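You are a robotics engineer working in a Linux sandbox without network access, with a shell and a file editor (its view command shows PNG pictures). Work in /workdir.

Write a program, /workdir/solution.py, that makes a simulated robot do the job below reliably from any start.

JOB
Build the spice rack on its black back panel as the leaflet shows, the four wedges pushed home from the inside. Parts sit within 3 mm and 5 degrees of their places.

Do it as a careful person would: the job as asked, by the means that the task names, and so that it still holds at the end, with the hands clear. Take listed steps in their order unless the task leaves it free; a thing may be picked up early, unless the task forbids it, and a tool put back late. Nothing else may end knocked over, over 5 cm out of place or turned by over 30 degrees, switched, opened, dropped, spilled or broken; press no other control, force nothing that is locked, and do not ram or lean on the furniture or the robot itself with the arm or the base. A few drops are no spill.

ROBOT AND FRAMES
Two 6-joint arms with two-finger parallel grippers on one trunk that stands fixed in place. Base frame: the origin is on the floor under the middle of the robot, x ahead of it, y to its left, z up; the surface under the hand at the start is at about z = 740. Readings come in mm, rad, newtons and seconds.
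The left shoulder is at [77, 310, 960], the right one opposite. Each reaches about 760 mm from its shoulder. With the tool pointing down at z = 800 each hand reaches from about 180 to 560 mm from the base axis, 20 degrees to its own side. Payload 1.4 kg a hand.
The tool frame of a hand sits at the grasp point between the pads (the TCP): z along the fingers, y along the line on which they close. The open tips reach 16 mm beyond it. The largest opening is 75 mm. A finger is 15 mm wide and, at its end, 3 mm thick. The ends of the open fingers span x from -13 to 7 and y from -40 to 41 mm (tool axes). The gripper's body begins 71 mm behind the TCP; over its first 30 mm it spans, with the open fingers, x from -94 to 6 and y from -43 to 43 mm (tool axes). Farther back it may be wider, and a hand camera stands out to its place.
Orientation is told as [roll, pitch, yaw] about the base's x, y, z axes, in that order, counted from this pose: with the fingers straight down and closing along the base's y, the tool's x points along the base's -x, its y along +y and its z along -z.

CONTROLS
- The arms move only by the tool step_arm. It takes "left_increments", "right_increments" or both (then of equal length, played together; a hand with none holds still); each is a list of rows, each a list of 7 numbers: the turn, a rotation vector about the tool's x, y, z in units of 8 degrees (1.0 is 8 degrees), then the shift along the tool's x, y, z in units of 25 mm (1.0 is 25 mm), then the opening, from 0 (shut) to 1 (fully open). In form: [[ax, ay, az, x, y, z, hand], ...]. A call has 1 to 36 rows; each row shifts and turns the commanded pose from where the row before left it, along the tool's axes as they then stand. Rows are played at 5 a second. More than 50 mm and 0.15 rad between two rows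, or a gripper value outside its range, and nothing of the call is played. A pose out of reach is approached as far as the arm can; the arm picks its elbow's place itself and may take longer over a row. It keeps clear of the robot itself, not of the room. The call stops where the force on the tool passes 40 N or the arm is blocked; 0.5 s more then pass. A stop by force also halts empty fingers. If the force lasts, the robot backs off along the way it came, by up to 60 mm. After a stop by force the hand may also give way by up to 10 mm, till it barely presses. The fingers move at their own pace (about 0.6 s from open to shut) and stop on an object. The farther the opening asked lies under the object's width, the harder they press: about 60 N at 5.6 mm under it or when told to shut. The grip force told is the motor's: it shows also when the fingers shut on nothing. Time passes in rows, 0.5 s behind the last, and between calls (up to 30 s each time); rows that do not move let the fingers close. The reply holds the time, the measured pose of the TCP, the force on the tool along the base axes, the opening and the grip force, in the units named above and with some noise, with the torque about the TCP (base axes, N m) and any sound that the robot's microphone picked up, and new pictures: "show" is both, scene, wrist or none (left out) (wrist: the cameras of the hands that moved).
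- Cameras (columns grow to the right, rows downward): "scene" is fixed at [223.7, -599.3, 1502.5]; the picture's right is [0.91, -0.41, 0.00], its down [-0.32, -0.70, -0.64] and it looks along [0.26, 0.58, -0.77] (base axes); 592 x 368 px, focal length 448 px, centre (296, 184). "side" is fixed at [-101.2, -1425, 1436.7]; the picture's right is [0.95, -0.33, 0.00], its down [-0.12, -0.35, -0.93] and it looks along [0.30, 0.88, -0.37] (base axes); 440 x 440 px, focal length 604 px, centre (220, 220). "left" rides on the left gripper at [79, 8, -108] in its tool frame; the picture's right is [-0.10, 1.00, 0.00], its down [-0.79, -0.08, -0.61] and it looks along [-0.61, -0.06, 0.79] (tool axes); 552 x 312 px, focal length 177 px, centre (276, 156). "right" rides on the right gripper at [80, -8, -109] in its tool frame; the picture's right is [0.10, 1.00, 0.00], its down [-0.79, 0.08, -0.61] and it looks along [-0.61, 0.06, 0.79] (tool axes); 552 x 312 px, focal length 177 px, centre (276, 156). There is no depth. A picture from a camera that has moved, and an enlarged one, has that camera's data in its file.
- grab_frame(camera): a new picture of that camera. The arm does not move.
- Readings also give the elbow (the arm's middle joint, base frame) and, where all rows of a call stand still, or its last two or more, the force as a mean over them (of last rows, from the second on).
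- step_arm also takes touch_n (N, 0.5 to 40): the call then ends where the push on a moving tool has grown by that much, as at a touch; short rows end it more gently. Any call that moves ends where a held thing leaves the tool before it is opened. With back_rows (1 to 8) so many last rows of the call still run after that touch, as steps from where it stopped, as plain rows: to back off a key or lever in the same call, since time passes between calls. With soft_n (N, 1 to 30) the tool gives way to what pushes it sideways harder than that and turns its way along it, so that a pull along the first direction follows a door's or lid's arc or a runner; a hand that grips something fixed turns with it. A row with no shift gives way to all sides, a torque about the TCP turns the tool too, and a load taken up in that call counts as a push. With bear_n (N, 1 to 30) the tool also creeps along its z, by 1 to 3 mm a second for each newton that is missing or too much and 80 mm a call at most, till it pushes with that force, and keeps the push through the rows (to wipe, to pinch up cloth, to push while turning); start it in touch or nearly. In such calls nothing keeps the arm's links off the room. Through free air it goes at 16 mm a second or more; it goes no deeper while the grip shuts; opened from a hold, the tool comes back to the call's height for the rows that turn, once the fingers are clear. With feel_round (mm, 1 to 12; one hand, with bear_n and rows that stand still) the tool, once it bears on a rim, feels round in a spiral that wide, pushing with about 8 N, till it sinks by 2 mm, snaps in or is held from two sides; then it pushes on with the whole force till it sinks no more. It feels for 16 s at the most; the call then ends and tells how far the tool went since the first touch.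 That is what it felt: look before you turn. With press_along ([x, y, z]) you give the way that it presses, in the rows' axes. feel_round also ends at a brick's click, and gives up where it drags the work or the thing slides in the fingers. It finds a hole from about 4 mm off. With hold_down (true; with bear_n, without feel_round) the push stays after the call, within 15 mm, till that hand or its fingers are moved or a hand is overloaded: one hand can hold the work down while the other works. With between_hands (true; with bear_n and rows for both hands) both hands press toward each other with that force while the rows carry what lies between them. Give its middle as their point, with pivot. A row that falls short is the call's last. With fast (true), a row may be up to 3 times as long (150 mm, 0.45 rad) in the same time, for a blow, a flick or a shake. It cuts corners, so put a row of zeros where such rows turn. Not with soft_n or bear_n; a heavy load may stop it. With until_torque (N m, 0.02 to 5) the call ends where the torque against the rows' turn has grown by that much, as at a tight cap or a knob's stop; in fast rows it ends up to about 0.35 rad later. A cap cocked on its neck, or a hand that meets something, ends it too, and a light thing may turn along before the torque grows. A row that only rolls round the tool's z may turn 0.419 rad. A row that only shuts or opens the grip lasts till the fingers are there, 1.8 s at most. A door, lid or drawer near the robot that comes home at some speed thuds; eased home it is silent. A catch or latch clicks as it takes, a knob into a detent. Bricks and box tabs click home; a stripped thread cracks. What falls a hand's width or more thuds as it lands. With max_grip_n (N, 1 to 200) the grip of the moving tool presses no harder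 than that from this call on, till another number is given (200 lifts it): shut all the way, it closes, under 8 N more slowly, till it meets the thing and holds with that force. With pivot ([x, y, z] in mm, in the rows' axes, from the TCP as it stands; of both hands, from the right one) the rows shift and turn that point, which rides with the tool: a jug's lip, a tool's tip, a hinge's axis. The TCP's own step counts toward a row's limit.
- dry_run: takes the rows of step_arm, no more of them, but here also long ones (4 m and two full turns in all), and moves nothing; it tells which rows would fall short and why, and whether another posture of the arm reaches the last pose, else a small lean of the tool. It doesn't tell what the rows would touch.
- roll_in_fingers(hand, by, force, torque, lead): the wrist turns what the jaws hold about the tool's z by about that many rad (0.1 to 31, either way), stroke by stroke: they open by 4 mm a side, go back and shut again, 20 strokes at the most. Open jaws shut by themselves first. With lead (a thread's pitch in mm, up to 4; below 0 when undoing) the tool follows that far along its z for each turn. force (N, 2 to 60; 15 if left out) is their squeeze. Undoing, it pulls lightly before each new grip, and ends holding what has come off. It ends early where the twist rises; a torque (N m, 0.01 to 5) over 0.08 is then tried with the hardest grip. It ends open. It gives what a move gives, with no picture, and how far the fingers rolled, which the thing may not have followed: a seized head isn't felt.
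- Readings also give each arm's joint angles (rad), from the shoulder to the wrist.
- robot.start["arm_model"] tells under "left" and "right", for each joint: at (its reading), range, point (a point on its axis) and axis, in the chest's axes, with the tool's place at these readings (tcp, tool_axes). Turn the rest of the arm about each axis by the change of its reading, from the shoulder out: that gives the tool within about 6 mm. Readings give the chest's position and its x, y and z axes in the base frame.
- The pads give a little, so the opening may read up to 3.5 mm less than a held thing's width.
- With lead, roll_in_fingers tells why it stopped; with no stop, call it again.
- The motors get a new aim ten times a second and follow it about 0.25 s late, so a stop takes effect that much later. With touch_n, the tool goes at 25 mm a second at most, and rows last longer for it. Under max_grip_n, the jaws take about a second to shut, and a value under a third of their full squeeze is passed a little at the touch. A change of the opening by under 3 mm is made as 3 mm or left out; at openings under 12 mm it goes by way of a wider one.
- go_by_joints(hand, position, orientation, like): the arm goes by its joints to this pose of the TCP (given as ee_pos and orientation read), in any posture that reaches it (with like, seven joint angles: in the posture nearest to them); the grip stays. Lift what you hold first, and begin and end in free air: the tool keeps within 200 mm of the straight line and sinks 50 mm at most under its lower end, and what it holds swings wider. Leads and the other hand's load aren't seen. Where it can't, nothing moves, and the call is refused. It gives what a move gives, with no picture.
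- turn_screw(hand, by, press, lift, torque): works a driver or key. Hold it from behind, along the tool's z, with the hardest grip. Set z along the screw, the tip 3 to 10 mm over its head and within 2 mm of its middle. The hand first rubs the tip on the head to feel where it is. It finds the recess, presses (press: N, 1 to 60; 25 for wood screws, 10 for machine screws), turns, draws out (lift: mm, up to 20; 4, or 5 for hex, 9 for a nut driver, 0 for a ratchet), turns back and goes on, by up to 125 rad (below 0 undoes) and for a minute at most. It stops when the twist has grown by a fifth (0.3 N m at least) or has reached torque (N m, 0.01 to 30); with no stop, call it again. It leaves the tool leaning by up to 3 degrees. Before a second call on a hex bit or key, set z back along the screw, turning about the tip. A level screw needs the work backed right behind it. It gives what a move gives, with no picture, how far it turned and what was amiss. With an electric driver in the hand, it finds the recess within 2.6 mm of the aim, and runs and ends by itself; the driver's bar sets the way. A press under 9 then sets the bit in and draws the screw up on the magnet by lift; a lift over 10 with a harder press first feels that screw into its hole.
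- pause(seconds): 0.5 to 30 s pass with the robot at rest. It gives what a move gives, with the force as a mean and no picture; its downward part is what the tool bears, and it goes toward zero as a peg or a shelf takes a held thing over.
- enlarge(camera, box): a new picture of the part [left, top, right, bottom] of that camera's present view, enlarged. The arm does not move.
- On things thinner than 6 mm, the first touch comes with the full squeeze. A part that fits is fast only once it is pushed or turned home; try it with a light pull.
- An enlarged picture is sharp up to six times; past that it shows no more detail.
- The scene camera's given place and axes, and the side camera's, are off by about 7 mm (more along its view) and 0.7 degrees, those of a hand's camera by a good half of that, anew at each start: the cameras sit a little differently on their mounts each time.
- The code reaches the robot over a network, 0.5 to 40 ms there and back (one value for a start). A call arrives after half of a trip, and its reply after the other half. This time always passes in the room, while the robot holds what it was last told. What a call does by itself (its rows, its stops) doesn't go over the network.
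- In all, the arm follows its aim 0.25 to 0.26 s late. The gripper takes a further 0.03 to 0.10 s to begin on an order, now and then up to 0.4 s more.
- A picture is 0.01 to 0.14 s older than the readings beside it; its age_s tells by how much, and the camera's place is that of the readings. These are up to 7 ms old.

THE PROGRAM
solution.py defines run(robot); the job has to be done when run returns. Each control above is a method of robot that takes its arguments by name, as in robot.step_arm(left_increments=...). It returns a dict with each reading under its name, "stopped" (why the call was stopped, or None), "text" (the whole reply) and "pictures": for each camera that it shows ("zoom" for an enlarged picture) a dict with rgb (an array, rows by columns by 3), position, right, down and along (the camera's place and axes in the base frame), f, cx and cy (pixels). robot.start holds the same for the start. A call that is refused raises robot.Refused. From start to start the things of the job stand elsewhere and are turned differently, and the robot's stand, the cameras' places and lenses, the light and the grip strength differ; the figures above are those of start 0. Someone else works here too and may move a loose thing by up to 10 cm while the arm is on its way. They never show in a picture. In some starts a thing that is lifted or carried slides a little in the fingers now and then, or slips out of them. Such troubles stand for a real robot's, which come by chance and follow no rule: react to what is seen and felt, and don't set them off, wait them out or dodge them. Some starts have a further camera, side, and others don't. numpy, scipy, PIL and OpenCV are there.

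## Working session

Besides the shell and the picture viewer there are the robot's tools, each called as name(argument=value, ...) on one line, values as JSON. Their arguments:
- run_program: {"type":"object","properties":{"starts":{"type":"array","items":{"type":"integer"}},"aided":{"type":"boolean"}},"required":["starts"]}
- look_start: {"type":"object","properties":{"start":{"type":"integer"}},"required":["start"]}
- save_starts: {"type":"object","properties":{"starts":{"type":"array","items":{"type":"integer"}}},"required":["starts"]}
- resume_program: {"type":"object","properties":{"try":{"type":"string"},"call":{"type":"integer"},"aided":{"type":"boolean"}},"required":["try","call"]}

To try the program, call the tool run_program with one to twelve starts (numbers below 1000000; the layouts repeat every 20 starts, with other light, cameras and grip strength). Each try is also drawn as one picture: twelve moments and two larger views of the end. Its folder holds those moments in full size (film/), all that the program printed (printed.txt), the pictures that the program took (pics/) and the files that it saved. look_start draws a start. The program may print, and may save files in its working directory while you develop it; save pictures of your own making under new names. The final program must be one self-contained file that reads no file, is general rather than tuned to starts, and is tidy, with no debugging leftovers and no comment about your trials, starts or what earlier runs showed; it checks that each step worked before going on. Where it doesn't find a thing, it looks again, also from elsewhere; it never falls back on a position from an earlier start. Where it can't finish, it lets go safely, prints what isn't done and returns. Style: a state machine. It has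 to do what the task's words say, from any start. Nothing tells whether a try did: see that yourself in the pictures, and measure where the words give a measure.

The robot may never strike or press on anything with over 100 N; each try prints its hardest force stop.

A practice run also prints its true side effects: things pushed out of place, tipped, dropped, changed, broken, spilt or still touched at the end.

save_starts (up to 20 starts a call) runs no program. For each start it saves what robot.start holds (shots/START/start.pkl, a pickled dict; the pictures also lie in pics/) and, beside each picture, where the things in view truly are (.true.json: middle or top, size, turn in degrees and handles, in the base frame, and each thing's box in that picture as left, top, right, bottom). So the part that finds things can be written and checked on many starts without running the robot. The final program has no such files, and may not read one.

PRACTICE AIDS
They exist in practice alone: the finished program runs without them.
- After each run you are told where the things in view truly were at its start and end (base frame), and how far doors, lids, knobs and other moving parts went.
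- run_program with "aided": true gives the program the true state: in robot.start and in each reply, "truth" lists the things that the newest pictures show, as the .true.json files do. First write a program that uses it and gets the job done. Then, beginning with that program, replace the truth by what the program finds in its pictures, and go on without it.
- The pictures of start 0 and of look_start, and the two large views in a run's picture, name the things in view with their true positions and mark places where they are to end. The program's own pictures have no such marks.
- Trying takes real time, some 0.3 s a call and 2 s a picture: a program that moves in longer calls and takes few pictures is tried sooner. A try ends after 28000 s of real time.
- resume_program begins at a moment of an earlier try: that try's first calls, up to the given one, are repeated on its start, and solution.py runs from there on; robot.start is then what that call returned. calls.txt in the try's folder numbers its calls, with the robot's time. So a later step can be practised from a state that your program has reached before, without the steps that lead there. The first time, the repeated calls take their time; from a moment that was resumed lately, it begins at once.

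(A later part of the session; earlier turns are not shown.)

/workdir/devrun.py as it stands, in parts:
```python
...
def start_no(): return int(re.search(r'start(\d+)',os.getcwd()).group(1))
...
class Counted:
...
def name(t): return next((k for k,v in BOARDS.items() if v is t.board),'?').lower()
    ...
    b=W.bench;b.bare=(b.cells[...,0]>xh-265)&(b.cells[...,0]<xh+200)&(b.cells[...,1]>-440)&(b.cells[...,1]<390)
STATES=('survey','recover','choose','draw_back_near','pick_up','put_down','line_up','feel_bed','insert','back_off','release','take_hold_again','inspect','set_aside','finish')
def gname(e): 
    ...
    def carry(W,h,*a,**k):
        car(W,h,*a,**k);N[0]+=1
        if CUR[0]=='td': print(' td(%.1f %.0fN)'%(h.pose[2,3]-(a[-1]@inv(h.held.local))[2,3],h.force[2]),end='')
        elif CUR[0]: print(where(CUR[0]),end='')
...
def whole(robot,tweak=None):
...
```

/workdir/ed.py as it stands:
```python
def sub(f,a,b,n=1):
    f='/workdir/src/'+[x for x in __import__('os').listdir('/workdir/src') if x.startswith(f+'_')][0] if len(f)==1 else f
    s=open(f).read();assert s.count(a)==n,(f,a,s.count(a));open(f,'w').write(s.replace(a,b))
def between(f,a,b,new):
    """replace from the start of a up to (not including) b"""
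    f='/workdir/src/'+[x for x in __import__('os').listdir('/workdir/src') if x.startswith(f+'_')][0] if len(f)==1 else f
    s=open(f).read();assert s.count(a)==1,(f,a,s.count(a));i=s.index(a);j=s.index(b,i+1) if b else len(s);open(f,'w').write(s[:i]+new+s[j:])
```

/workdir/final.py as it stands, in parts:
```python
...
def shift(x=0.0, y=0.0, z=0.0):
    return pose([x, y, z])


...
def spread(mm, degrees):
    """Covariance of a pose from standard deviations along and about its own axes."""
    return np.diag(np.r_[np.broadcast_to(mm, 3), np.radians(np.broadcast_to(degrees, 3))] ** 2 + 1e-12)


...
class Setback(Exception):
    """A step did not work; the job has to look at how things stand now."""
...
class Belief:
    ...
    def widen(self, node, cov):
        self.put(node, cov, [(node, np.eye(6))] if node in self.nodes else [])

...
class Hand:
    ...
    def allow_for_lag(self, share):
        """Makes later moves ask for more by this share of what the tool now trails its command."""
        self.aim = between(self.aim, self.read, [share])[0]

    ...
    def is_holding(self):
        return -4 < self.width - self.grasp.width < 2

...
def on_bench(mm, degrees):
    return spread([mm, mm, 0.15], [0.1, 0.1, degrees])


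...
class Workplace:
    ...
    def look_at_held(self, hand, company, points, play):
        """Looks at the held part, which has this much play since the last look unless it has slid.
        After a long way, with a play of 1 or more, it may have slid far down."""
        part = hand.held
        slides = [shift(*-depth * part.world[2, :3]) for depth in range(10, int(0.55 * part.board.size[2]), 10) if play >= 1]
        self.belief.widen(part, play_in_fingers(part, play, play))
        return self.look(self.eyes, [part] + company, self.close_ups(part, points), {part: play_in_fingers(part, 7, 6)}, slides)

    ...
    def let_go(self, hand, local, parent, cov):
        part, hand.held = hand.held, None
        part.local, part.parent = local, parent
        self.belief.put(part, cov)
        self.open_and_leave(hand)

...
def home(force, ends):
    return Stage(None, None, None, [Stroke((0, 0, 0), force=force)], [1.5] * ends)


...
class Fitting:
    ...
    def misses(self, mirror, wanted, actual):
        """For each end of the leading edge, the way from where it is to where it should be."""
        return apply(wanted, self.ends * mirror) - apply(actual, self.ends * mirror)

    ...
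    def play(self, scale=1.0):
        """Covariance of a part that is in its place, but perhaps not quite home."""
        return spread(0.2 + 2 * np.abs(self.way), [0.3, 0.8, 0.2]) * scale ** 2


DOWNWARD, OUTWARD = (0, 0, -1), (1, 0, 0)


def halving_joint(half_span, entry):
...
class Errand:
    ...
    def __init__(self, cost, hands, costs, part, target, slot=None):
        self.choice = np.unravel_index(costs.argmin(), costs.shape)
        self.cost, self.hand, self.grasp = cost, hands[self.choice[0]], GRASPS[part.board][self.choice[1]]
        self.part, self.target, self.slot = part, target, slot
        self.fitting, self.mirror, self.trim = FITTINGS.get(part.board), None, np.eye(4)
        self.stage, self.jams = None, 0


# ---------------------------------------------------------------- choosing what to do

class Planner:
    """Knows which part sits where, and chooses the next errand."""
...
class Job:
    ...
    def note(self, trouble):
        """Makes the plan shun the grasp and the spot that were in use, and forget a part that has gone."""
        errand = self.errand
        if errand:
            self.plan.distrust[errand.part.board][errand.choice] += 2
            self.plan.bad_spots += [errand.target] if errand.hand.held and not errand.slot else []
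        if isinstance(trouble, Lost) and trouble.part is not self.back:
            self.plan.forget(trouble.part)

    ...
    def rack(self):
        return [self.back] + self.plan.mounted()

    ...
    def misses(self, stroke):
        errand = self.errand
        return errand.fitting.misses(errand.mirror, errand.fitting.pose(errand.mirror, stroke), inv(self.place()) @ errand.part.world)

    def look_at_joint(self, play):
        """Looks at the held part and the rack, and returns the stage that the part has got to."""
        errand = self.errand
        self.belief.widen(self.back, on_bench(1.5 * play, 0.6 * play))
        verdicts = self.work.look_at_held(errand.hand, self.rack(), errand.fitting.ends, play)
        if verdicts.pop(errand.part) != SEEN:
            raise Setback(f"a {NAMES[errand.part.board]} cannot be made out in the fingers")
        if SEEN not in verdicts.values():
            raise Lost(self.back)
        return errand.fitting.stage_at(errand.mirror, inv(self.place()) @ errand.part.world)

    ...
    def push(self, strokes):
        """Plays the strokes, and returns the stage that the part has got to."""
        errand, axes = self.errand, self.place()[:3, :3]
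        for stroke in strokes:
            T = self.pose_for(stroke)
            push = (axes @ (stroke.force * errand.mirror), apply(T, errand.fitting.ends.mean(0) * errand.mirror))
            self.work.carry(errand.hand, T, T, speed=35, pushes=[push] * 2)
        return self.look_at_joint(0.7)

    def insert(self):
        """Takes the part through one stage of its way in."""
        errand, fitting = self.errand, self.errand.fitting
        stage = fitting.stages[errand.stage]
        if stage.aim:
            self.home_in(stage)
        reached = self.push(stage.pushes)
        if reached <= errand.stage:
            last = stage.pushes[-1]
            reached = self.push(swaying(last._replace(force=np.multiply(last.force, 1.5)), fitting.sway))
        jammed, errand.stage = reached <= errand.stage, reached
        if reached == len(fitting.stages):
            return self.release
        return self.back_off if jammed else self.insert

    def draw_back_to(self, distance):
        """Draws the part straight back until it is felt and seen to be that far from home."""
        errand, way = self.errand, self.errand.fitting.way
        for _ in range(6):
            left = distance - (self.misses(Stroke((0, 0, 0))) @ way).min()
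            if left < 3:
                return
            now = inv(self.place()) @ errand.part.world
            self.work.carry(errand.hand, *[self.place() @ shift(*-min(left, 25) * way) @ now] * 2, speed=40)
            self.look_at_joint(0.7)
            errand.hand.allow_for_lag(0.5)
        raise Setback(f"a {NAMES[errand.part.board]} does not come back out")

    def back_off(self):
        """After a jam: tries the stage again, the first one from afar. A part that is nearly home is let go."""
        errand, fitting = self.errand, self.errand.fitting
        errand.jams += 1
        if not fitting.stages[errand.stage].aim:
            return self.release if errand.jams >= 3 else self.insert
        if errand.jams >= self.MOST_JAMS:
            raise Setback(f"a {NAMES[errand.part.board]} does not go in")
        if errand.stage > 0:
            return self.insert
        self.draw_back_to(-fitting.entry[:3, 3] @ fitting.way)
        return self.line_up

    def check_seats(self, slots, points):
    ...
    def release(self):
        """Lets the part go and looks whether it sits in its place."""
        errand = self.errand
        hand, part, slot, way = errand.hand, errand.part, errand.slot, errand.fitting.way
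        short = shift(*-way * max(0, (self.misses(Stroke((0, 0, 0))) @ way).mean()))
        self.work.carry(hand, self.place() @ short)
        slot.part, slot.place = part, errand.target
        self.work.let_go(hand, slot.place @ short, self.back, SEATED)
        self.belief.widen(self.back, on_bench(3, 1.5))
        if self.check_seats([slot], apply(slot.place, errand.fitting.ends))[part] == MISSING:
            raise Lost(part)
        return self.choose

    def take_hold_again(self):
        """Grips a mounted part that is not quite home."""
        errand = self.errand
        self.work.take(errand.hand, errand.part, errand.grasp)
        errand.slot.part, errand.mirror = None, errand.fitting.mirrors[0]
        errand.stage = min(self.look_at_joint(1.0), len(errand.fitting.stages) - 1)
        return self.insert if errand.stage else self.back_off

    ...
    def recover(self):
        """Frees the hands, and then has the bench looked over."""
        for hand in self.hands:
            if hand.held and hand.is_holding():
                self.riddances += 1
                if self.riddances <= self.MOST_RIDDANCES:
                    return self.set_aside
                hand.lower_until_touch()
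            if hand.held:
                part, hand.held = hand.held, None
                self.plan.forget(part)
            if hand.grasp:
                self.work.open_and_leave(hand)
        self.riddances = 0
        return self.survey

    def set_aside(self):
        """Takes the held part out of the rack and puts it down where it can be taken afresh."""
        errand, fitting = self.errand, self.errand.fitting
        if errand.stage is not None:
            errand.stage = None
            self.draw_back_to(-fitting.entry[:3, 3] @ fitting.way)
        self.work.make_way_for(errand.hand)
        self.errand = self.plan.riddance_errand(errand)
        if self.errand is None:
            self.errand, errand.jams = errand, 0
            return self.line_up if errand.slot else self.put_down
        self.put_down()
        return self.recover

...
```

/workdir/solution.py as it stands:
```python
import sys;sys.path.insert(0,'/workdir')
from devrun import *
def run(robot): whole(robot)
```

```bash
cd /workdir; echo "looks in which rack parts were dropped, by run"; for r in 034 036 039 040 042; do cat runs/${r}_start*/log.txt 2>/dev/null | grep -o "L[0-9]*([^)]*)" | awk -v r=$r '{n=gsub(/ -[a-z]+/,"&"); c[n]++} END{printf "%s:",r; for(k in c) printf " %s:%d",k,c[k]; print ""}'; done; grep -o "insert1 c[0-9]* push.\{0,90\}back [0-9.]*/[0-9.]*[^)]*).\{0,40\}" runs/04[02]_start*/log.txt runs/03[49]_start*/log.txt | cut -c1-220 | head -40
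```

```text
looks in which rack parts were dropped, by run
034: 0:1585 1:48 2:4 3:1 5:1 7:1
036:
039: 0:1372 1:39 2:2 3:1 5:1 6:2
040: 0:1636 1:40 2:3 5:1 6:2
042: 0:1566 1:19 2:1 4:1 5:1 7:2
runs/040_start140/log.txt:insert1 c680 push[-1.8 -0.1 0.7] L98(1.00 back 3.9/0.6)[-7.6 -0.3 1.2] Fz2 ->1 push[2.5 2.0 1.2
runs/040_start140/log.txt:insert1 c969 push[-0.5 0.4 0.7] L159(1.00 back 3.8/1.0)[-6.6 -0.1 0.3] Fz2 ->1 push[7.6 5.6 1.2
runs/040_start142/log.txt:insert1 c882 push[2.7 -0.5 1.8] L136(1.00 back 2.9/0.5)[-1.4 -0.0 1.6] Fz2 ->2
runs/040_start144/log.txt:insert1 c1085 push[0.7 -0.1 0.4] L165(1.00 f 2.5/0.2 back 6.0/1.4 -back -wedge)[-8.9 0.2 0.4] Fz-1 ->1 push[3.1 1.9 0.5
runs/040_start144/log.txt:insert1 c1131 push[5.5 -0.4 1.6] L174(1.00 back 2.7/0.2)[2.2 -0.4 2.4] Fz2 ->2
runs/042_start150/log.txt:insert1 c781 push[-5.1 0.0 0.3] L111(1.00 back 3.7/0.7)[-11.6 -0.0 0.4] Fz2 ->1 push[5.9 4.1 0.
runs/042_start151/log.txt:insert1 c851 push[1.2 0.6 1.5] L138(0.96 back 2.7/0.7)[-4.2 0.1 0.8] Fz-3 ->1 push[7.7 6.2 1.7
runs/042_start152/log.txt:insert1 c711 push[-4.9 0.1 0.5] L96(0.93 back 4.3/0.5 -side)[-11.5 0.1 0.0] Fz3 ->1 push[5.6 1.7 0.6
runs/042_start154/log.txt:insert1 c929 push[-0.3 -1.6 1.1] L145(1.00 f 2.7/0.5 back 5.8/1.7)[-10.6 -0.2 0.4] Fz0 ->1 push[1.5 0.0 0.
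runs/042_start157/log.txt:insert1 c630 push[-2.5 1.4 0.3] L95(0.95 back 5.4/0.5 -back -side -shelf -rail)[-10.8 -0.4 0.5] Fz4 ->1 push[4.5 5.6 1.
runs/034_start73/log.txt:insert1 c898 push[-2.3 -0.3 -0.7] L126(0.90 f 2.7/0.1 back 6.2/0.7)[-12.3 0.7 -1.2] Fz1 ->1 push[7.1 5.4 0.
runs/034_start73/log.txt:insert1 c926 push[2.6 -0.1 0.4] L133(1.00 back 3.4/0.2)[-2.5 0.9 0.6] Fz5 ->1 push[1.6 2.0 0.4]
runs/034_start73/log.txt:insert1 c1117 push[2.7 -0.6 0.2] L172(0.97 back 2.5/0.3)[-1.2 0.2 0.9] Fz5 ->2
runs/034_start74/log.txt:insert1 c831 push[-3.6 0.6 0.9] L123(0.91 back 5.1/1.2 -wedge)[-11.9 0.1 0.1] Fz4 ->1 push[6.5 4.6 1.1
runs/034_start74/log.txt:insert1 c914 push[0.8 -0.9 0.4] L139(0.90 back 4.1/1.2)[-6.7 0.0 0.2] Fz-0 ->1 push[4.5 0.8 0.6
runs/034_start75/log.txt:insert1 c883 push[4.3 0.7 0.9] L137(1.00 back 3.2/0.5)[-0.7 0.1 1.3] Fz-0 ->2
runs/034_start80/log.txt:insert1 c874 push[-1.8 0.2 0.7] L128(0.85 back 4.3/0.4 -back -divider)[-8.4 0.3 0.1] Fz2 ->1 push[4.9 2.0 0.8]
runs/034_start82/log.txt:insert1 c806 push[4.5 -0.4 1.3] L120(1.00 back 2.5/0.3)[0.6 0.4 1.9] Fz1 ->2
runs/034_start83/log.txt:insert1 c1018 push[-0.1 0.4 0.9] L148(0.94 back 5.4/1.2 -back)[-9.0 0.2 0.0] Fz2 ->1 push[9.1 6.5 1.2]
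runs/039_start124/log.txt:insert1 c874 push[-2.6 1.5 0.3] L126(0.88 back 4.3/1.2)[-10.8 0.1 -0.2] Fz3 ->1 push[8.1 6.8 0.
runs/039_start125/log.txt:insert1 c963 push[-3.0 0.1 0.9] L138(0.90 back 5.0/0.6)[-10.8 -0.2 0.9] Fz2 ->1 push[-1.8 2.9 1
runs/039_start126/log.txt:insert1 c1001 push[-0.4 -1.1 1.3] L139(1.00 back 4.3/1.3)[-7.6 0.3 0.6] Fz1 ->1 push[3.5 1.2 1.2]
runs/039_start127/log.txt:insert1 c911 push[0.1 -2.6 1.1] L135(0.72 back 1.9/1.4 -back -side -shelf -rail -wedge)[-3.3 0.7 0.9] Fz-2 ->1 push[7.5 0.6 2.3
runs/039_start127/log.txt:insert1 c940 push[4.3 -0.7 0.3] L142(0.94 back 2.7/0.5)[0.1 -0.4 1.2] Fz3 ->2
runs/039_start128/log.txt:insert1 c670 push[-3.5 -0.1 1.5] L100(0.90 wedge 2.8/2.6 back 3.0/0.2 -back -side -rail)[-10.8 0.8 -0.2] Fz2 ->1 push[7.1 3.8 1.
runs/039_start130/log.txt:insert1 c965 push[-1.8 -0.0 1.1] L140(0.92 back 2.5/0.6)[-5.9 0.1 0.4] Fz3 ->1 push[7.6 4.3 1.6]
runs/039_start131/log.txt:insert1 c957 push[-1.7 -1.0 0.4] L141(1.00 back 4.3/1.2 -back)[-9.1 -0.0 0.3] Fz4 ->1 push[5.9 1.3 1.1
```

```bash
cd /workdir; grep -E -o ".{0,110}L[0-9]+\([^)]*( -[a-z]+){3,}\).{0,110}" runs/040_start*/log.txt runs/03[49]_start*/log.txt | cut -c1-360; echo; grep -h -B3 -A3 "Setback" runs/042_start152/log.txt | cut -c1-420; grep -h "^ survey" runs/042_start*/log.txt | head -14 | cut -c1-330
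```

```text
runs/040_start134/log.txt: insert1 c892 push[1.9 -1.8 0.9] L138(0.93 -back -side -shelf -divider -rail -wedge)[-1.7 -0.2 0.6] Fz-2 ->1 push[9.3 1.3 2.3][13.2 -3.3 2.0][13.7 -2.3 2.3] L139(0.90 back 3.5/0.8 -back -side -d
runs/040_start144/log.txt:1.00 f 2.5/0.2 back 6.0/1.4 -back -wedge)[-8.9 0.2 0.4] Fz-1 ->1 push[3.1 1.9 0.5][7.2 -1.3 0.4][7.9 0.1 0.7] L166(0.83 -back -side -rail -rail -wedge)[7.0 0.5 0.6] Fz-0 ->2
runs/034_start73/log.txt:3 -0.7] L126(0.90 f 2.7/0.1 back 6.2/0.7)[-12.3 0.7 -1.2] Fz1 ->1 push[7.1 5.4 0.1][6.9 0.1 1.0][7.5 2.1 1.4] L127(0.75 -back -side -shelf -shelf -rail)[8.2 0.9 -0.1] Fz-1 ->2
runs/034_start75/log.txt: insert1 c859 push[0.2 2.5 0.4] L131(0.90 -back -side -shelf -shelf -rail -rail -wedge)[-0.5 2.3 2.2] Fz-2 ->2
runs/034_start83/log.txt:-0.1 0.4 0.9] L148(0.94 back 5.4/1.2 -back)[-9.0 0.2 0.0] Fz2 ->1 push[9.1 6.5 1.2][9.6 2.0 0.9][9.7 3.3 0.6] L149(1.00 back 5.5/1.9 -side -rail -wedge)[2.4 -0.5 2.2] Fz-1 ->2
runs/039_start125/log.txt:-3.0 0.1 0.9] L138(0.90 back 5.0/0.6)[-10.8 -0.2 0.9] Fz2 ->1 push[-1.8 2.9 1.2][5.8 -1.0 1.5][10.8 -0.7 1.9] L139(0.90 back 4.7/1.1 -back -side -shelf -divider -rail -wedge)[6.3 -0.0 0.9] Fz-2 ->2
runs/039_start127/log.txt: insert1 c911 push[0.1 -2.6 1.1] L135(0.72 back 1.9/1.4 -back -side -shelf -rail -wedge)[-3.3 0.7 0.9] Fz-2 ->1 push[7.5 0.6 2.3][11.0 -4.5 3.7][11.1 -2.7 2.9] L136(0.77 -back -side -shelf -rail -ra
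runs/039_start128/log.txt: insert1 c670 push[-3.5 -0.1 1.5] L100(0.90 wedge 2.8/2.6 back 3.0/0.2 -back -side -rail)[-10.8 0.8 -0.2] Fz2 ->1 push[7.1 3.8 1.5][6.9 -0.7 1.6][7.9 0.6 1.9] L101(1.00 back 5.8/0.2 -back -side)[0.6 

 insert2 c530 push[2.1 -0.4 0.1|2.1 -1.0 -2.2] L74(0.98)[-0.2 0.5 0.0|-0.2 0.8 -0.3] Fz9 ->3
 release c537 L75(0.91) off 0.8
choose 2s right rail u-30 turn0 tilt8 cost 1.2 from (308 -333|-90) SLOT (0 58|180)
 pick_up c546 L76(0.89 rival+144 rail 29.2/0.1)Setback: a rail lies otherwise than was thought

 recover c551
 survey c553 45s back(414 -31 746|-90) rail(278 -330 744|-90) wedge(471 354 751|-161) wedge(519 -389 751|108) wedge(397 -392 751|-58) wedge(598 260 751|-40)
 survey c4 207s ba 1.8/0.3 si 1.4/0.0 sh 0.8/-0.0 ra 0.9/-0.2 we 1.2/-0.0 we 1.3/0.5 si 1.2/-0.0 sh 0.8/-0.0 ra 1.0/-0.3 we 1.3/0.2 we 0.9/-0.9 di 1.6/-0.1
 survey c4 245s ba 1.5/0.1 si 1.2/0.0 sh 1.3/0.0 ra 1.3/-0.2 we 1.7/1.1 we 1.0/-0.3 si 1.3/0.0 sh 1.3/0.0 ra 1.8/0.0 we 1.3/-0.3 we 1.4/0.3 di 1.2/-0.1
 survey c4 237s ba 0.8/0.4 si 0.5/-0.0 sh 0.5/0.1 ra 0.6/-0.2 we 0.3/-0.1 we 0.8/-0.3 si 0.5/0.1 sh 0.8/0.1 ra 2.0/0.3 we 1.1/0.1 we 1.7/-0.2 di 0.4/-0.1
 survey c4 181s ba 1.4/0.2 si 1.2/-0.2 sh 0.8/-0.1 ra 1.2/0.0 we 2.2/-1.0 we 2.2/-0.6 si 1.1/-0.3 sh 0.6/-0.1 ra 0.7/-0.1 we 1.1/-1.1 we 1.2/-0.5 di 1.4/-0.3
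 survey c4 240s ba 2.3/-0.0 si 1.5/-0.0 sh 1.2/-0.0 ra 1.0/0.1 we 1.5/-1.4 we 2.0/0.0 si 1.4/-0.0 sh 1.1/-0.0 ra 1.0/-0.5 we 1.1/-0.7 we 0.9/-0.0 di 1.4/-0.1
 survey c4 201s ba 2.5/0.2 si 1.0/0.2 sh 2.2/0.2 ra 1.5/0.1 we 1.0/0.5 we 1.1/0.0 si 1.2/0.1 sh 2.1/0.2 ra 3.1/0.2 we 2.7/0.7 we 3.1/-0.2 di 1.1/0.1
 survey c4 236s ba 1.1/-0.3 si 0.7/-0.1 sh 1.0/0.0 ra 0.9/-0.0 we 1.0/-0.1 we 1.4/-0.2 si 0.6/-0.0 sh 1.0/0.0 ra 1.3/0.4 we 1.5/0.1 we 1.2/-0.7 di 0.7/-0.1
 survey c553 45s back(414 -31 746|-90) rail(278 -330 744|-90) wedge(471 354 751|-161) wedge(519 -389 751|108) wedge(397 -392 751|-58) wedge(598 260 751|-40)
 survey c4 245s ba 1.0/0.0 si 0.4/0.0 sh 1.0/0.1 ra 0.4/0.6 we 0.8/-0.4 we 0.9/-0.3 si 0.5/0.1 sh 1.0/0.1 ra 0.7/-0.2 we 1.5/-0.2 we 1.2/1.0 di 0.7/-0.1
 survey c4 240s ba 1.9/-0.5 si 1.9/-0.1 sh 1.3/-0.1 ra 2.2/-0.5 we 2.5/-0.4 we 2.0/0.7 si 1.8/-0.2 sh 1.2/-0.1 ra 1.3/0.3 we 2.1/-0.5 we 2.2/-0.4 di 2.4/-0.2
 survey c4 193s ba 1.8/-0.2 si 2.0/-0.1 sh 1.0/-0.2 ra 2.9/0.2 we 2.8/-0.6 we 2.3/-0.1 si 1.8/-0.3 sh 0.9/-0.2 ra 1.5/-0.2 we 1.9/-0.4 we 0.6/-0.3 di 1.9/-0.3
 survey c4 243s ba 2.0/-0.2 si 2.0/-0.0 sh 1.6/0.0 ra 2.1/0.5 we 2.0/0.3 we 2.8/0.1 si 1.9/-0.1 sh 1.8/-0.0 ra 2.1/0.4 we 1.4/-0.3 we 2.4/0.1 di 2.3/-0.1
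 survey c4 236s ba 1.8/0.1 si 1.0/-0.0 sh 1.0/0.1 ra 1.2/-0.4 we 0.9/-0.6 we 0.9/-0.2 si 1.0/-0.1 sh 1.0/0.0 ra 0.6/-0.2 we 1.3/-0.0 we 1.2/-0.8 di 0.9/-0.1
 survey c648 53s back(415 -36 747|-89) wedge(303 356 751|113) wedge(477 -419 751|70)Setback: a back panel cannot be found
```

```bash
cd /workdir; export OMP_NUM_THREADS=1 OPENBLAS_NUM_THREADS=1
python3 - <<'E'
from ed import *
sub('g','''        return spread(0.2 + 2 * np.abs(self.way), [0.3, 0.8, 0.2]) * scale ** 2
''','''        return spread(0.2 + 2 * np.abs(self.way), [0.3, 0.8, 0.2]) * scale ** 2

    def drag(self):
        """Covariance of the rack's slide when the part is pushed or pulled, which it only does from the side."""
        return on_bench(8, 3) * np.hypot(*self.way[:2])
''')
sub('g','''        self.stage, self.jams = None, 0

''','''        self.stage, self.jams = None, 0

    def is_deep_in(self):
        return self.stage is not None and self.stage >= len(self.fitting.stages) - 1

''')
sub('g','''        """Looks at the held part and the rack, and returns the stage that the part has got to."""
        errand = self.errand
        self.belief.widen(self.back, on_bench(1.5 * play, 0.6 * play))
        verdicts = self.work.look_at_held(errand.hand, self.rack(), errand.fitting.ends, play)
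''','''        """Looks at the held part and the rack, and again more widely if they do not show where they were.
        Returns the stage that the part has got to."""
        errand = self.errand
        for doubt in (on_bench(1.5 * play, 0.6 * play), on_bench(14, 5)):
            self.belief.widen(self.back, doubt)
            verdicts = self.work.look_at_held(errand.hand, self.rack(), errand.fitting.ends, play)
            if verdicts[errand.part] == SEEN and list(verdicts.values()).count(MISSING) <= len(self.rack()) / 4:
                break
''')
sub('g','''            self.work.carry(errand.hand, T, T, speed=35, pushes=[push] * 2)
''','''            self.work.carry(errand.hand, T, T, speed=35, pushes=[push] * 2)
        self.belief.widen(self.back, errand.fitting.drag())
''')
sub('g','''        """Draws the part straight back until it is felt and seen to be that far from home."""
        errand, way = self.errand, self.errand.fitting.way
        for _ in range(6):
            left = distance - (self.misses(Stroke((0, 0, 0))) @ way).min()
''','''        """Draws the part straight back until it is felt and, if it can be made out, seen to be clear of the rack."""
        errand, way = self.errand, self.errand.fitting.way
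        for _ in range(6):
            left = -errand.fitting.entry[:3, 3] @ way - (self.misses(Stroke((0, 0, 0))) @ way).min()
''')
sub('g','def draw_back_to(self, distance):','def draw_out(self):')
sub('g','''            self.look_at_joint(0.7)
            errand.hand.allow_for_lag(0.5)
''','''            self.belief.widen(self.back, errand.fitting.drag())
            with contextlib.suppress(Setback):
                self.look_at_joint(0.7)
            errand.hand.allow_for_lag(0.5)
''')
sub('g','''        errand, fitting = self.errand, self.errand.fitting
        errand.jams += 1
        if not fitting.stages[errand.stage].aim:
''','''        errand = self.errand
        errand.jams += 1
        if errand.is_deep_in():
''')
sub('g','''        self.draw_back_to(-fitting.entry[:3, 3] @ fitting.way)
        return self.line_up
''','''        self.draw_out()
        return self.line_up
''')
sub('g','''        self.belief.widen(self.back, on_bench(3, 1.5))
        if self.check_seats''','''        self.belief.widen(self.back, on_bench(3, 1.5) + errand.fitting.drag())
        if self.check_seats''')
sub('g','''        errand.slot.part, errand.mirror = None, errand.fitting.mirrors[0]
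        errand.stage = min(self.look_at_joint(1.0), len(errand.fitting.stages) - 1)
''','''        errand.slot.part, errand.mirror, errand.stage = None, errand.fitting.mirrors[0], len(errand.fitting.stages) - 1
        errand.stage = min(self.look_at_joint(1.0), errand.stage)
''')
sub('g','''            if hand.held and hand.is_holding():
                self.riddances += 1
''','''            if hand.held and hand.is_holding():
                if self.errand.is_deep_in():
                    return self.leave_in_place
                self.riddances += 1
''')
sub('g','''    def set_aside(self):
        """Takes the held part out of the rack and puts it down where it can be taken afresh."""
        errand, fitting = self.errand, self.errand.fitting
        if errand.stage is not None:
            errand.stage = None
            self.draw_back_to(-fitting.entry[:3, 3] @ fitting.way)
''','''    def leave_in_place(self):
        """Lets go of a part that may be fast in the rack. It counts as mounted, but not as home."""
        errand, fitting = self.errand, self.errand.fitting
        errand.slot.part, errand.slot.place = errand.part, errand.target
        self.work.let_go(errand.hand, errand.target @ shift(*-3 * fitting.way), self.back, fitting.play(2))
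        return self.recover

    def set_aside(self):
        """Takes the held part out of the rack and puts it down where it can be taken afresh."""
        errand = self.errand
        if errand.stage is not None:
            self.draw_out()
            errand.stage = None
''')
E
grep -n "draw_back_to" src/*.py devrun.py mock.py; sed -n 120,175p devrun.py; cat exp6.py; grep -h -o "release c[0-9]* L[0-9]*([^)]*back [^)]*)" runs/04[02]_start*/log.txt | grep -o "back [0-9.]*" | sort -k2 -n | tail -5
```

```text
        look=Workplace.look;offs=[]
        def lk(W,*a,**k):
            r=look(W,*a,**k);offs.extend('%.1f'%np.linalg.norm(FITTINGS[s.board].misses(1,s.place,s.part.local),axis=1).max()+{SEEN:'',HIDDEN:'?',MISSING:'!'}[r[s.part]] for s in slots);return r
        Workplace.look=lk
        try: return cs(J,slots,points)
        finally: Workplace.look=look;print(' off',*offs,end='')
    Job.push=push;Job.home_in=home_in;Workplace.carry=carry;Workplace.touch_down=touch_down;Job.check_seats=check_seats
def compare(W,s):
    out=[]
    for t in truth_nodes(M,start_truth(s)):
        c=[x for x in W.things if x.board is t.board];x=min(c,key=lambda x:np.linalg.norm((x.world-t.world)[:3,3]),default=None)
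        if x is None: out.append(name(t)+' NONE');continue
        a=wrap(yaw_of(x.world)-yaw_of(t.world));a=wrap(2*a)/2 if t.board in(RAIL,SHELF,DIVIDER) else a
        out.append('%s %.1f/%.1f'%(name(t)[:2],np.linalg.norm((x.world-t.world)[:3,3]),a))
    return ' '.join(out)
def whole(robot,tweak=None):
    out=sys.stdout;sys.stdout=log=open('log.txt','w',buffering=1);t=time.time()
    try:
        robot=Counted(robot);hook(robot);trace(robot);J=Job(robot)
        if tweak: tweak(J)
        J.run();print('END c%d'%robot.n,len(J.plan.mounted()),'mounted; real %.0f min cpu %.0f s'%((time.time()-t)/60,time.process_time()))
    except Budget: pass
    finally:
        sys.stdout=out;log.close()
        L=open('log.txt').read();print('back_offs',L.count('back_off'),'again',L.count('take_hold_again'),'|',' | '.join(x[:90] for x in re.findall('(?:Setback|END|Not done).*',L))[-700:])
import sys;sys.path.insert(0,'/workdir')
from devrun import *
def run(robot):
    rng=np.random.default_rng(start_no());left=[rng.integers(0,4)];fo=Hand.follow
    def follow(h,route):
        if h.held and h.held.board is WEDGE:
            left[0]-=1
            if left[0]==-1:
                k=rng.integers(1,max(2,min(len(route),34)-1));rows=[];h.aim=h.read
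                for i,reading in enumerate(h.linkage.forward(route)[:min(36,k+3)]):
                    step=to_vector(inv(h.aim)@reading);h.aim=reading
                    rows.append([*np.degrees(step[3:])/8,*step[:3]/25,0 if i<k else (h.grasp.width+8)/75])
                print('\nDROP row',k,'of',len(route),'at',(h.pose_at(route[min(k,len(route)-1)])@h.held.local)[:3,3].round())
                h._read(h.robot.step_arm(**{h.name+'_increments':np.round(rows,5).tolist()},show='none'));h.aim=h.read;h.grip(0)
                raise Setback('forced slip')
        return fo(h,route)
    Hand.follow=follow
    sr=Survey.run;N=[0]
    def srun(S):
        N[0]+=1
        if 1<N[0]<5:
            with open(f'S{N[0]}.pkl','wb') as f: pickler(f,S.work.robot).dump(S)
        return sr(S)
    Survey.run=srun
    def tweak(J): J.MOST_SETBACKS=6
    whole(robot,tweak)
back 4.0
back 4.5
back 5.0
back 5.1
back 5.6
```

```bash
cd /workdir; export OMP_NUM_THREADS=1 OPENBLAS_NUM_THREADS=1; cat mock.py | cut -c1-260
```

```text
"""Kinematic stand-in for catching Python errors; pictures are blank."""
from devrun import *
from lib0 import R2ori
class Mock:
    class Refused(Exception): pass
    def __init__(s,n):
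        s.start=pickle.load(open(f'/workdir/shots/{n%20}/start.pkl','rb'));s.r=dict(s.start);s.L={};s.C={};s.mt={};s.t=0;s.widths=lambda h:0
        for h in('left','right'):
            s.L[h]=M.Linkage(s.start['arm_model'][h],M.shift(0,0,960));s.C[h]=s.L[h].tool.copy();s.mt[h]=M.inv(s.C[h])@camT(s.start['pictures'][h])
    def step_arm(s,show=None,left_increments=None,right_increments=None,**k):
        for h,rows in(('left',left_increments),('right',right_increments)):
            if not rows: continue
            assert len(rows)<=36
            for r in rows:
                r=np.array(r);assert 0<=r[6]<=1 and np.linalg.norm(r[3:6])<=2 and np.linalg.norm(r[:3])*np.radians(8)<=.15,r
                s.C[h]=s.C[h]@M.from_vector(np.r_[r[3:6]*25,np.radians(r[:3]*8)])
            q,ok=s.L[h].solve(s.C[h][None])
            if not ok[0] or s.L[h].margin(q[0])<-.1: print('MOCK out of reach',h,fmt(s.C[h]),q)
            s.t+=.2*len(rows)+.5
            s.r.update({h+'_ee_pos':list(s.C[h][:3,3]),h+'_orientation':list(R2ori(s.C[h][:3,:3])),h+'_joint angles':list(np.insert(q[0],2,0)),h+'_width':max(r[6]*75,s.widths(h)),'text':'','stopped':None,'time_s':s.t})
        return dict(s.r)
    def pause(s,seconds): return dict(s.r)
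    def grab_frame(s,camera):
        p=dict(s.start['pictures'][camera])
        if camera in s.C:
            T=s.C[camera]@s.mt[camera];p.update(position=T[:3,3],right=T[:3,0],down=T[:3,1],along=T[:3,2])
        return {'pictures':{camera:p}}
    def enlarge(s,camera,box): return {'pictures':{'zoom':s.grab_frame(camera)['pictures'][camera]}}
if __name__=='__main__':
    import io
    def study(W,shots,targets,close_ups=(),slips=None,turns=0):
        for s in shots: v=s.view();[v.box_round(c()) for c in close_ups]
        return {t:SEEN for t in targets}
    M.Workplace.study=study;M.Workplace.find_mount=lambda W,h:True
    M.Workplace.touch_down=lambda W,h,T:W.carry(h,T)
    rf=M.Hand._reading_for;M.Hand._reading_for=lambda h,t,p=None:rf(h,t)
    def survey(J):
        W=J.work;J.surveys+=1
        if J.surveys==1: seed_truth(W,n,0,0);seed_fixtures(W,n);W.back=W.all(BACK)[0]
        return J.choose
    Job.survey=survey;wa=M.Workplace.watch;out=[]
    def watch(W,*a):
        r=wa(W,*a);out.append('' if len(r)==2 else 'NOWATCH');return r
    M.Workplace.watch=watch;ch=Job.choose
    def choose(J):
        r=ch(J);e=J.errand
        if e: out.append('%s%s%s%.0f'%(e.hand.name[0].upper(),name(e.part)[:2],'' if e.slot else '>(%d,%d,%d)'%(*e.target[:2,3],yaw_of(e.target)),e.cost)+('t%.0f'%-np.degrees(np.arcsin(e.grasp.tool[2,0])))+('s%d'%e.grasp.slew if e.grasp.slew else ''))
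        return r
    Job.choose=choose
    for n in map(int,sys.argv[1:]):
        m=Mock(n);J=Job(m);J.MOST_SETBACKS=1;t=time.time();out.clear()
        m.widths=lambda h:(lambda g:g.width if g else 0)(J.hands[h=='right'].grasp)
        J.run();print(n,'%.0fs'%(time.time()-t),' '.join(filter(None,out)),flush=True)
```

```bash
cd /workdir; export OMP_NUM_THREADS=1 OPENBLAS_NUM_THREADS=1
cat > inj.py <<'E'
from devrun import *
def inject(seed,n=3):
    """raises a setback after n of the pushes, and keeps the looks failing till the hand is free"""
    rng=np.random.default_rng(seed);when=set(rng.choice(27,n,replace=False));k=[-1];blind=[False]
    pu=Job.push;la=Job.look_at_joint;rec=Job.recover;sa=Job.set_aside
    def push(J,strokes):
        r=pu(J,strokes);k[0]+=1
        if k[0] in when:
            blind[0]=rng.random()<.5;print(f'\nINJECT {name(J.errand.part)} stage {J.errand.stage} reached {r} blind {blind[0]}');raise Setback('injected')
        return r
    def look(J,play):
        if blind[0]: raise Setback('blind')
        return la(J,play)
    def recover(J):
        r=rec(J)
        if r.__name__=='survey': blind[0]=False
        return r
    do=Job.draw_out
    def draw_out(J):
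        do(J);blind[0]=False
    Job.push=push;Job.look_at_joint=look;Job.recover=recover;Job.draw_out=draw_out
E
cat > exp8.py <<'E'
import sys;sys.path.insert(0,'/workdir')
from inj import *
def run(robot): whole(robot,lambda J:inject(start_no()))
E
sed -i "s/'inspect','set_aside','finish')/'inspect','set_aside','leave_in_place','finish')/" devrun.py
sed -e 's/^    for n in map(int,sys.argv\[1:\]):/    import inj;inj.inject(int(sys.argv[1]),8)\n&/' -e 's/J.MOST_SETBACKS=1;//' mock.py > mock2.py
(timeout 500 python3 mock2.py 3 > v/o1.txt 2>&1 &); timeout 500 python3 mock2.py 6 > v/o2.txt 2>&1; sleep 10; grep -v '^$' v/o1.txt v/o2.txt | cut -c1-400
```

```text
v/o1.txt:INJECT side stage 1 reached 2 blind False
v/o1.txt:Setback: injected
v/o1.txt:INJECT side stage 0 reached 1 blind True
v/o1.txt:Setback: injected
v/o1.txt:INJECT side stage 0 reached 1 blind True
v/o1.txt:Setback: injected
v/o1.txt:INJECT side stage 0 reached 1 blind False
v/o1.txt:Setback: injected
v/o1.txt:INJECT divider stage 1 reached 2 blind True
v/o1.txt:Setback: injected
v/o1.txt:INJECT divider stage 0 reached 1 blind False
v/o1.txt:Setback: injected
v/o1.txt:INJECT rail stage 0 reached 1 blind False
v/o1.txt:Setback: injected
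v/o1.txt:INJECT rail stage 1 reached 2 blind False
v/o1.txt:Setback: injected
v/o1.txt:The spice rack is built.
v/o1.txt:3 87s Rba>(414,-28,-89)2t10 Lsi1t8 Lsi1t8 Lsi3t24 Rsi1t8 Rsi1t0 Rsi1t16 Rsh1t8 Rsh1t8 Ldi1t8 Ldi1t16 Ldi2t8 Rra1t8 Lra1t8 Rra1t0 Rra2t16 Lwe2t0 Rwe>(360,-360,-90)4t8 Rwe1t4 Rwe>(520,-368,-90)5t16 Rwe2t8 Lwe>(440,340,180)6t24 Lwe2t12
v/o2.txt:INJECT shelf stage 0 reached 1 blind False
v/o2.txt:Setback: injected
v/o2.txt:INJECT shelf stage 0 reached 1 blind True
v/o2.txt:Setback: injected
v/o2.txt:INJECT shelf stage 0 reached 1 blind True
v/o2.txt:Setback: injected
v/o2.txt:INJECT shelf stage 0 reached 1 blind False
v/o2.txt:Setback: injected
v/o2.txt:INJECT shelf stage 0 reached 1 blind True
v/o2.txt:Setback: injected
v/o2.txt:INJECT divider stage 2 reached 3 blind False
v/o2.txt:Setback: injected
v/o2.txt:INJECT rail stage 2 reached 3 blind False
v/o2.txt:Setback: injected
v/o2.txt:INJECT rail stage 2 reached 3 blind False
v/o2.txt:Setback: injected
v/o2.txt:The spice rack is built.
v/o2.txt:6 79s Rra>(276,184,-105)5t8 Lwe>(384,340,180)4t8 Rba>(414,-28,-89)2t10 Lsi1t8 Lsi3t24 Rsh1t8 Rsh1t8 Rsh1t16 Rsh1t0 Rsh2t24 Rsh3t8 Rsh3t16 Ldi1t8 Rdi0t8 Rra1t8 Rra0t8 Rra0t8 Rra1t8 Lwe1t8 Rwe2t12 Lwe3t8 Lwe>(280,-40,-90)5t8 Rwe2t8
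```

```bash
cd /workdir; rm -rf src_043; cp -r src src_043; cp exp8.py solution.py
```

```text
(no output)
```

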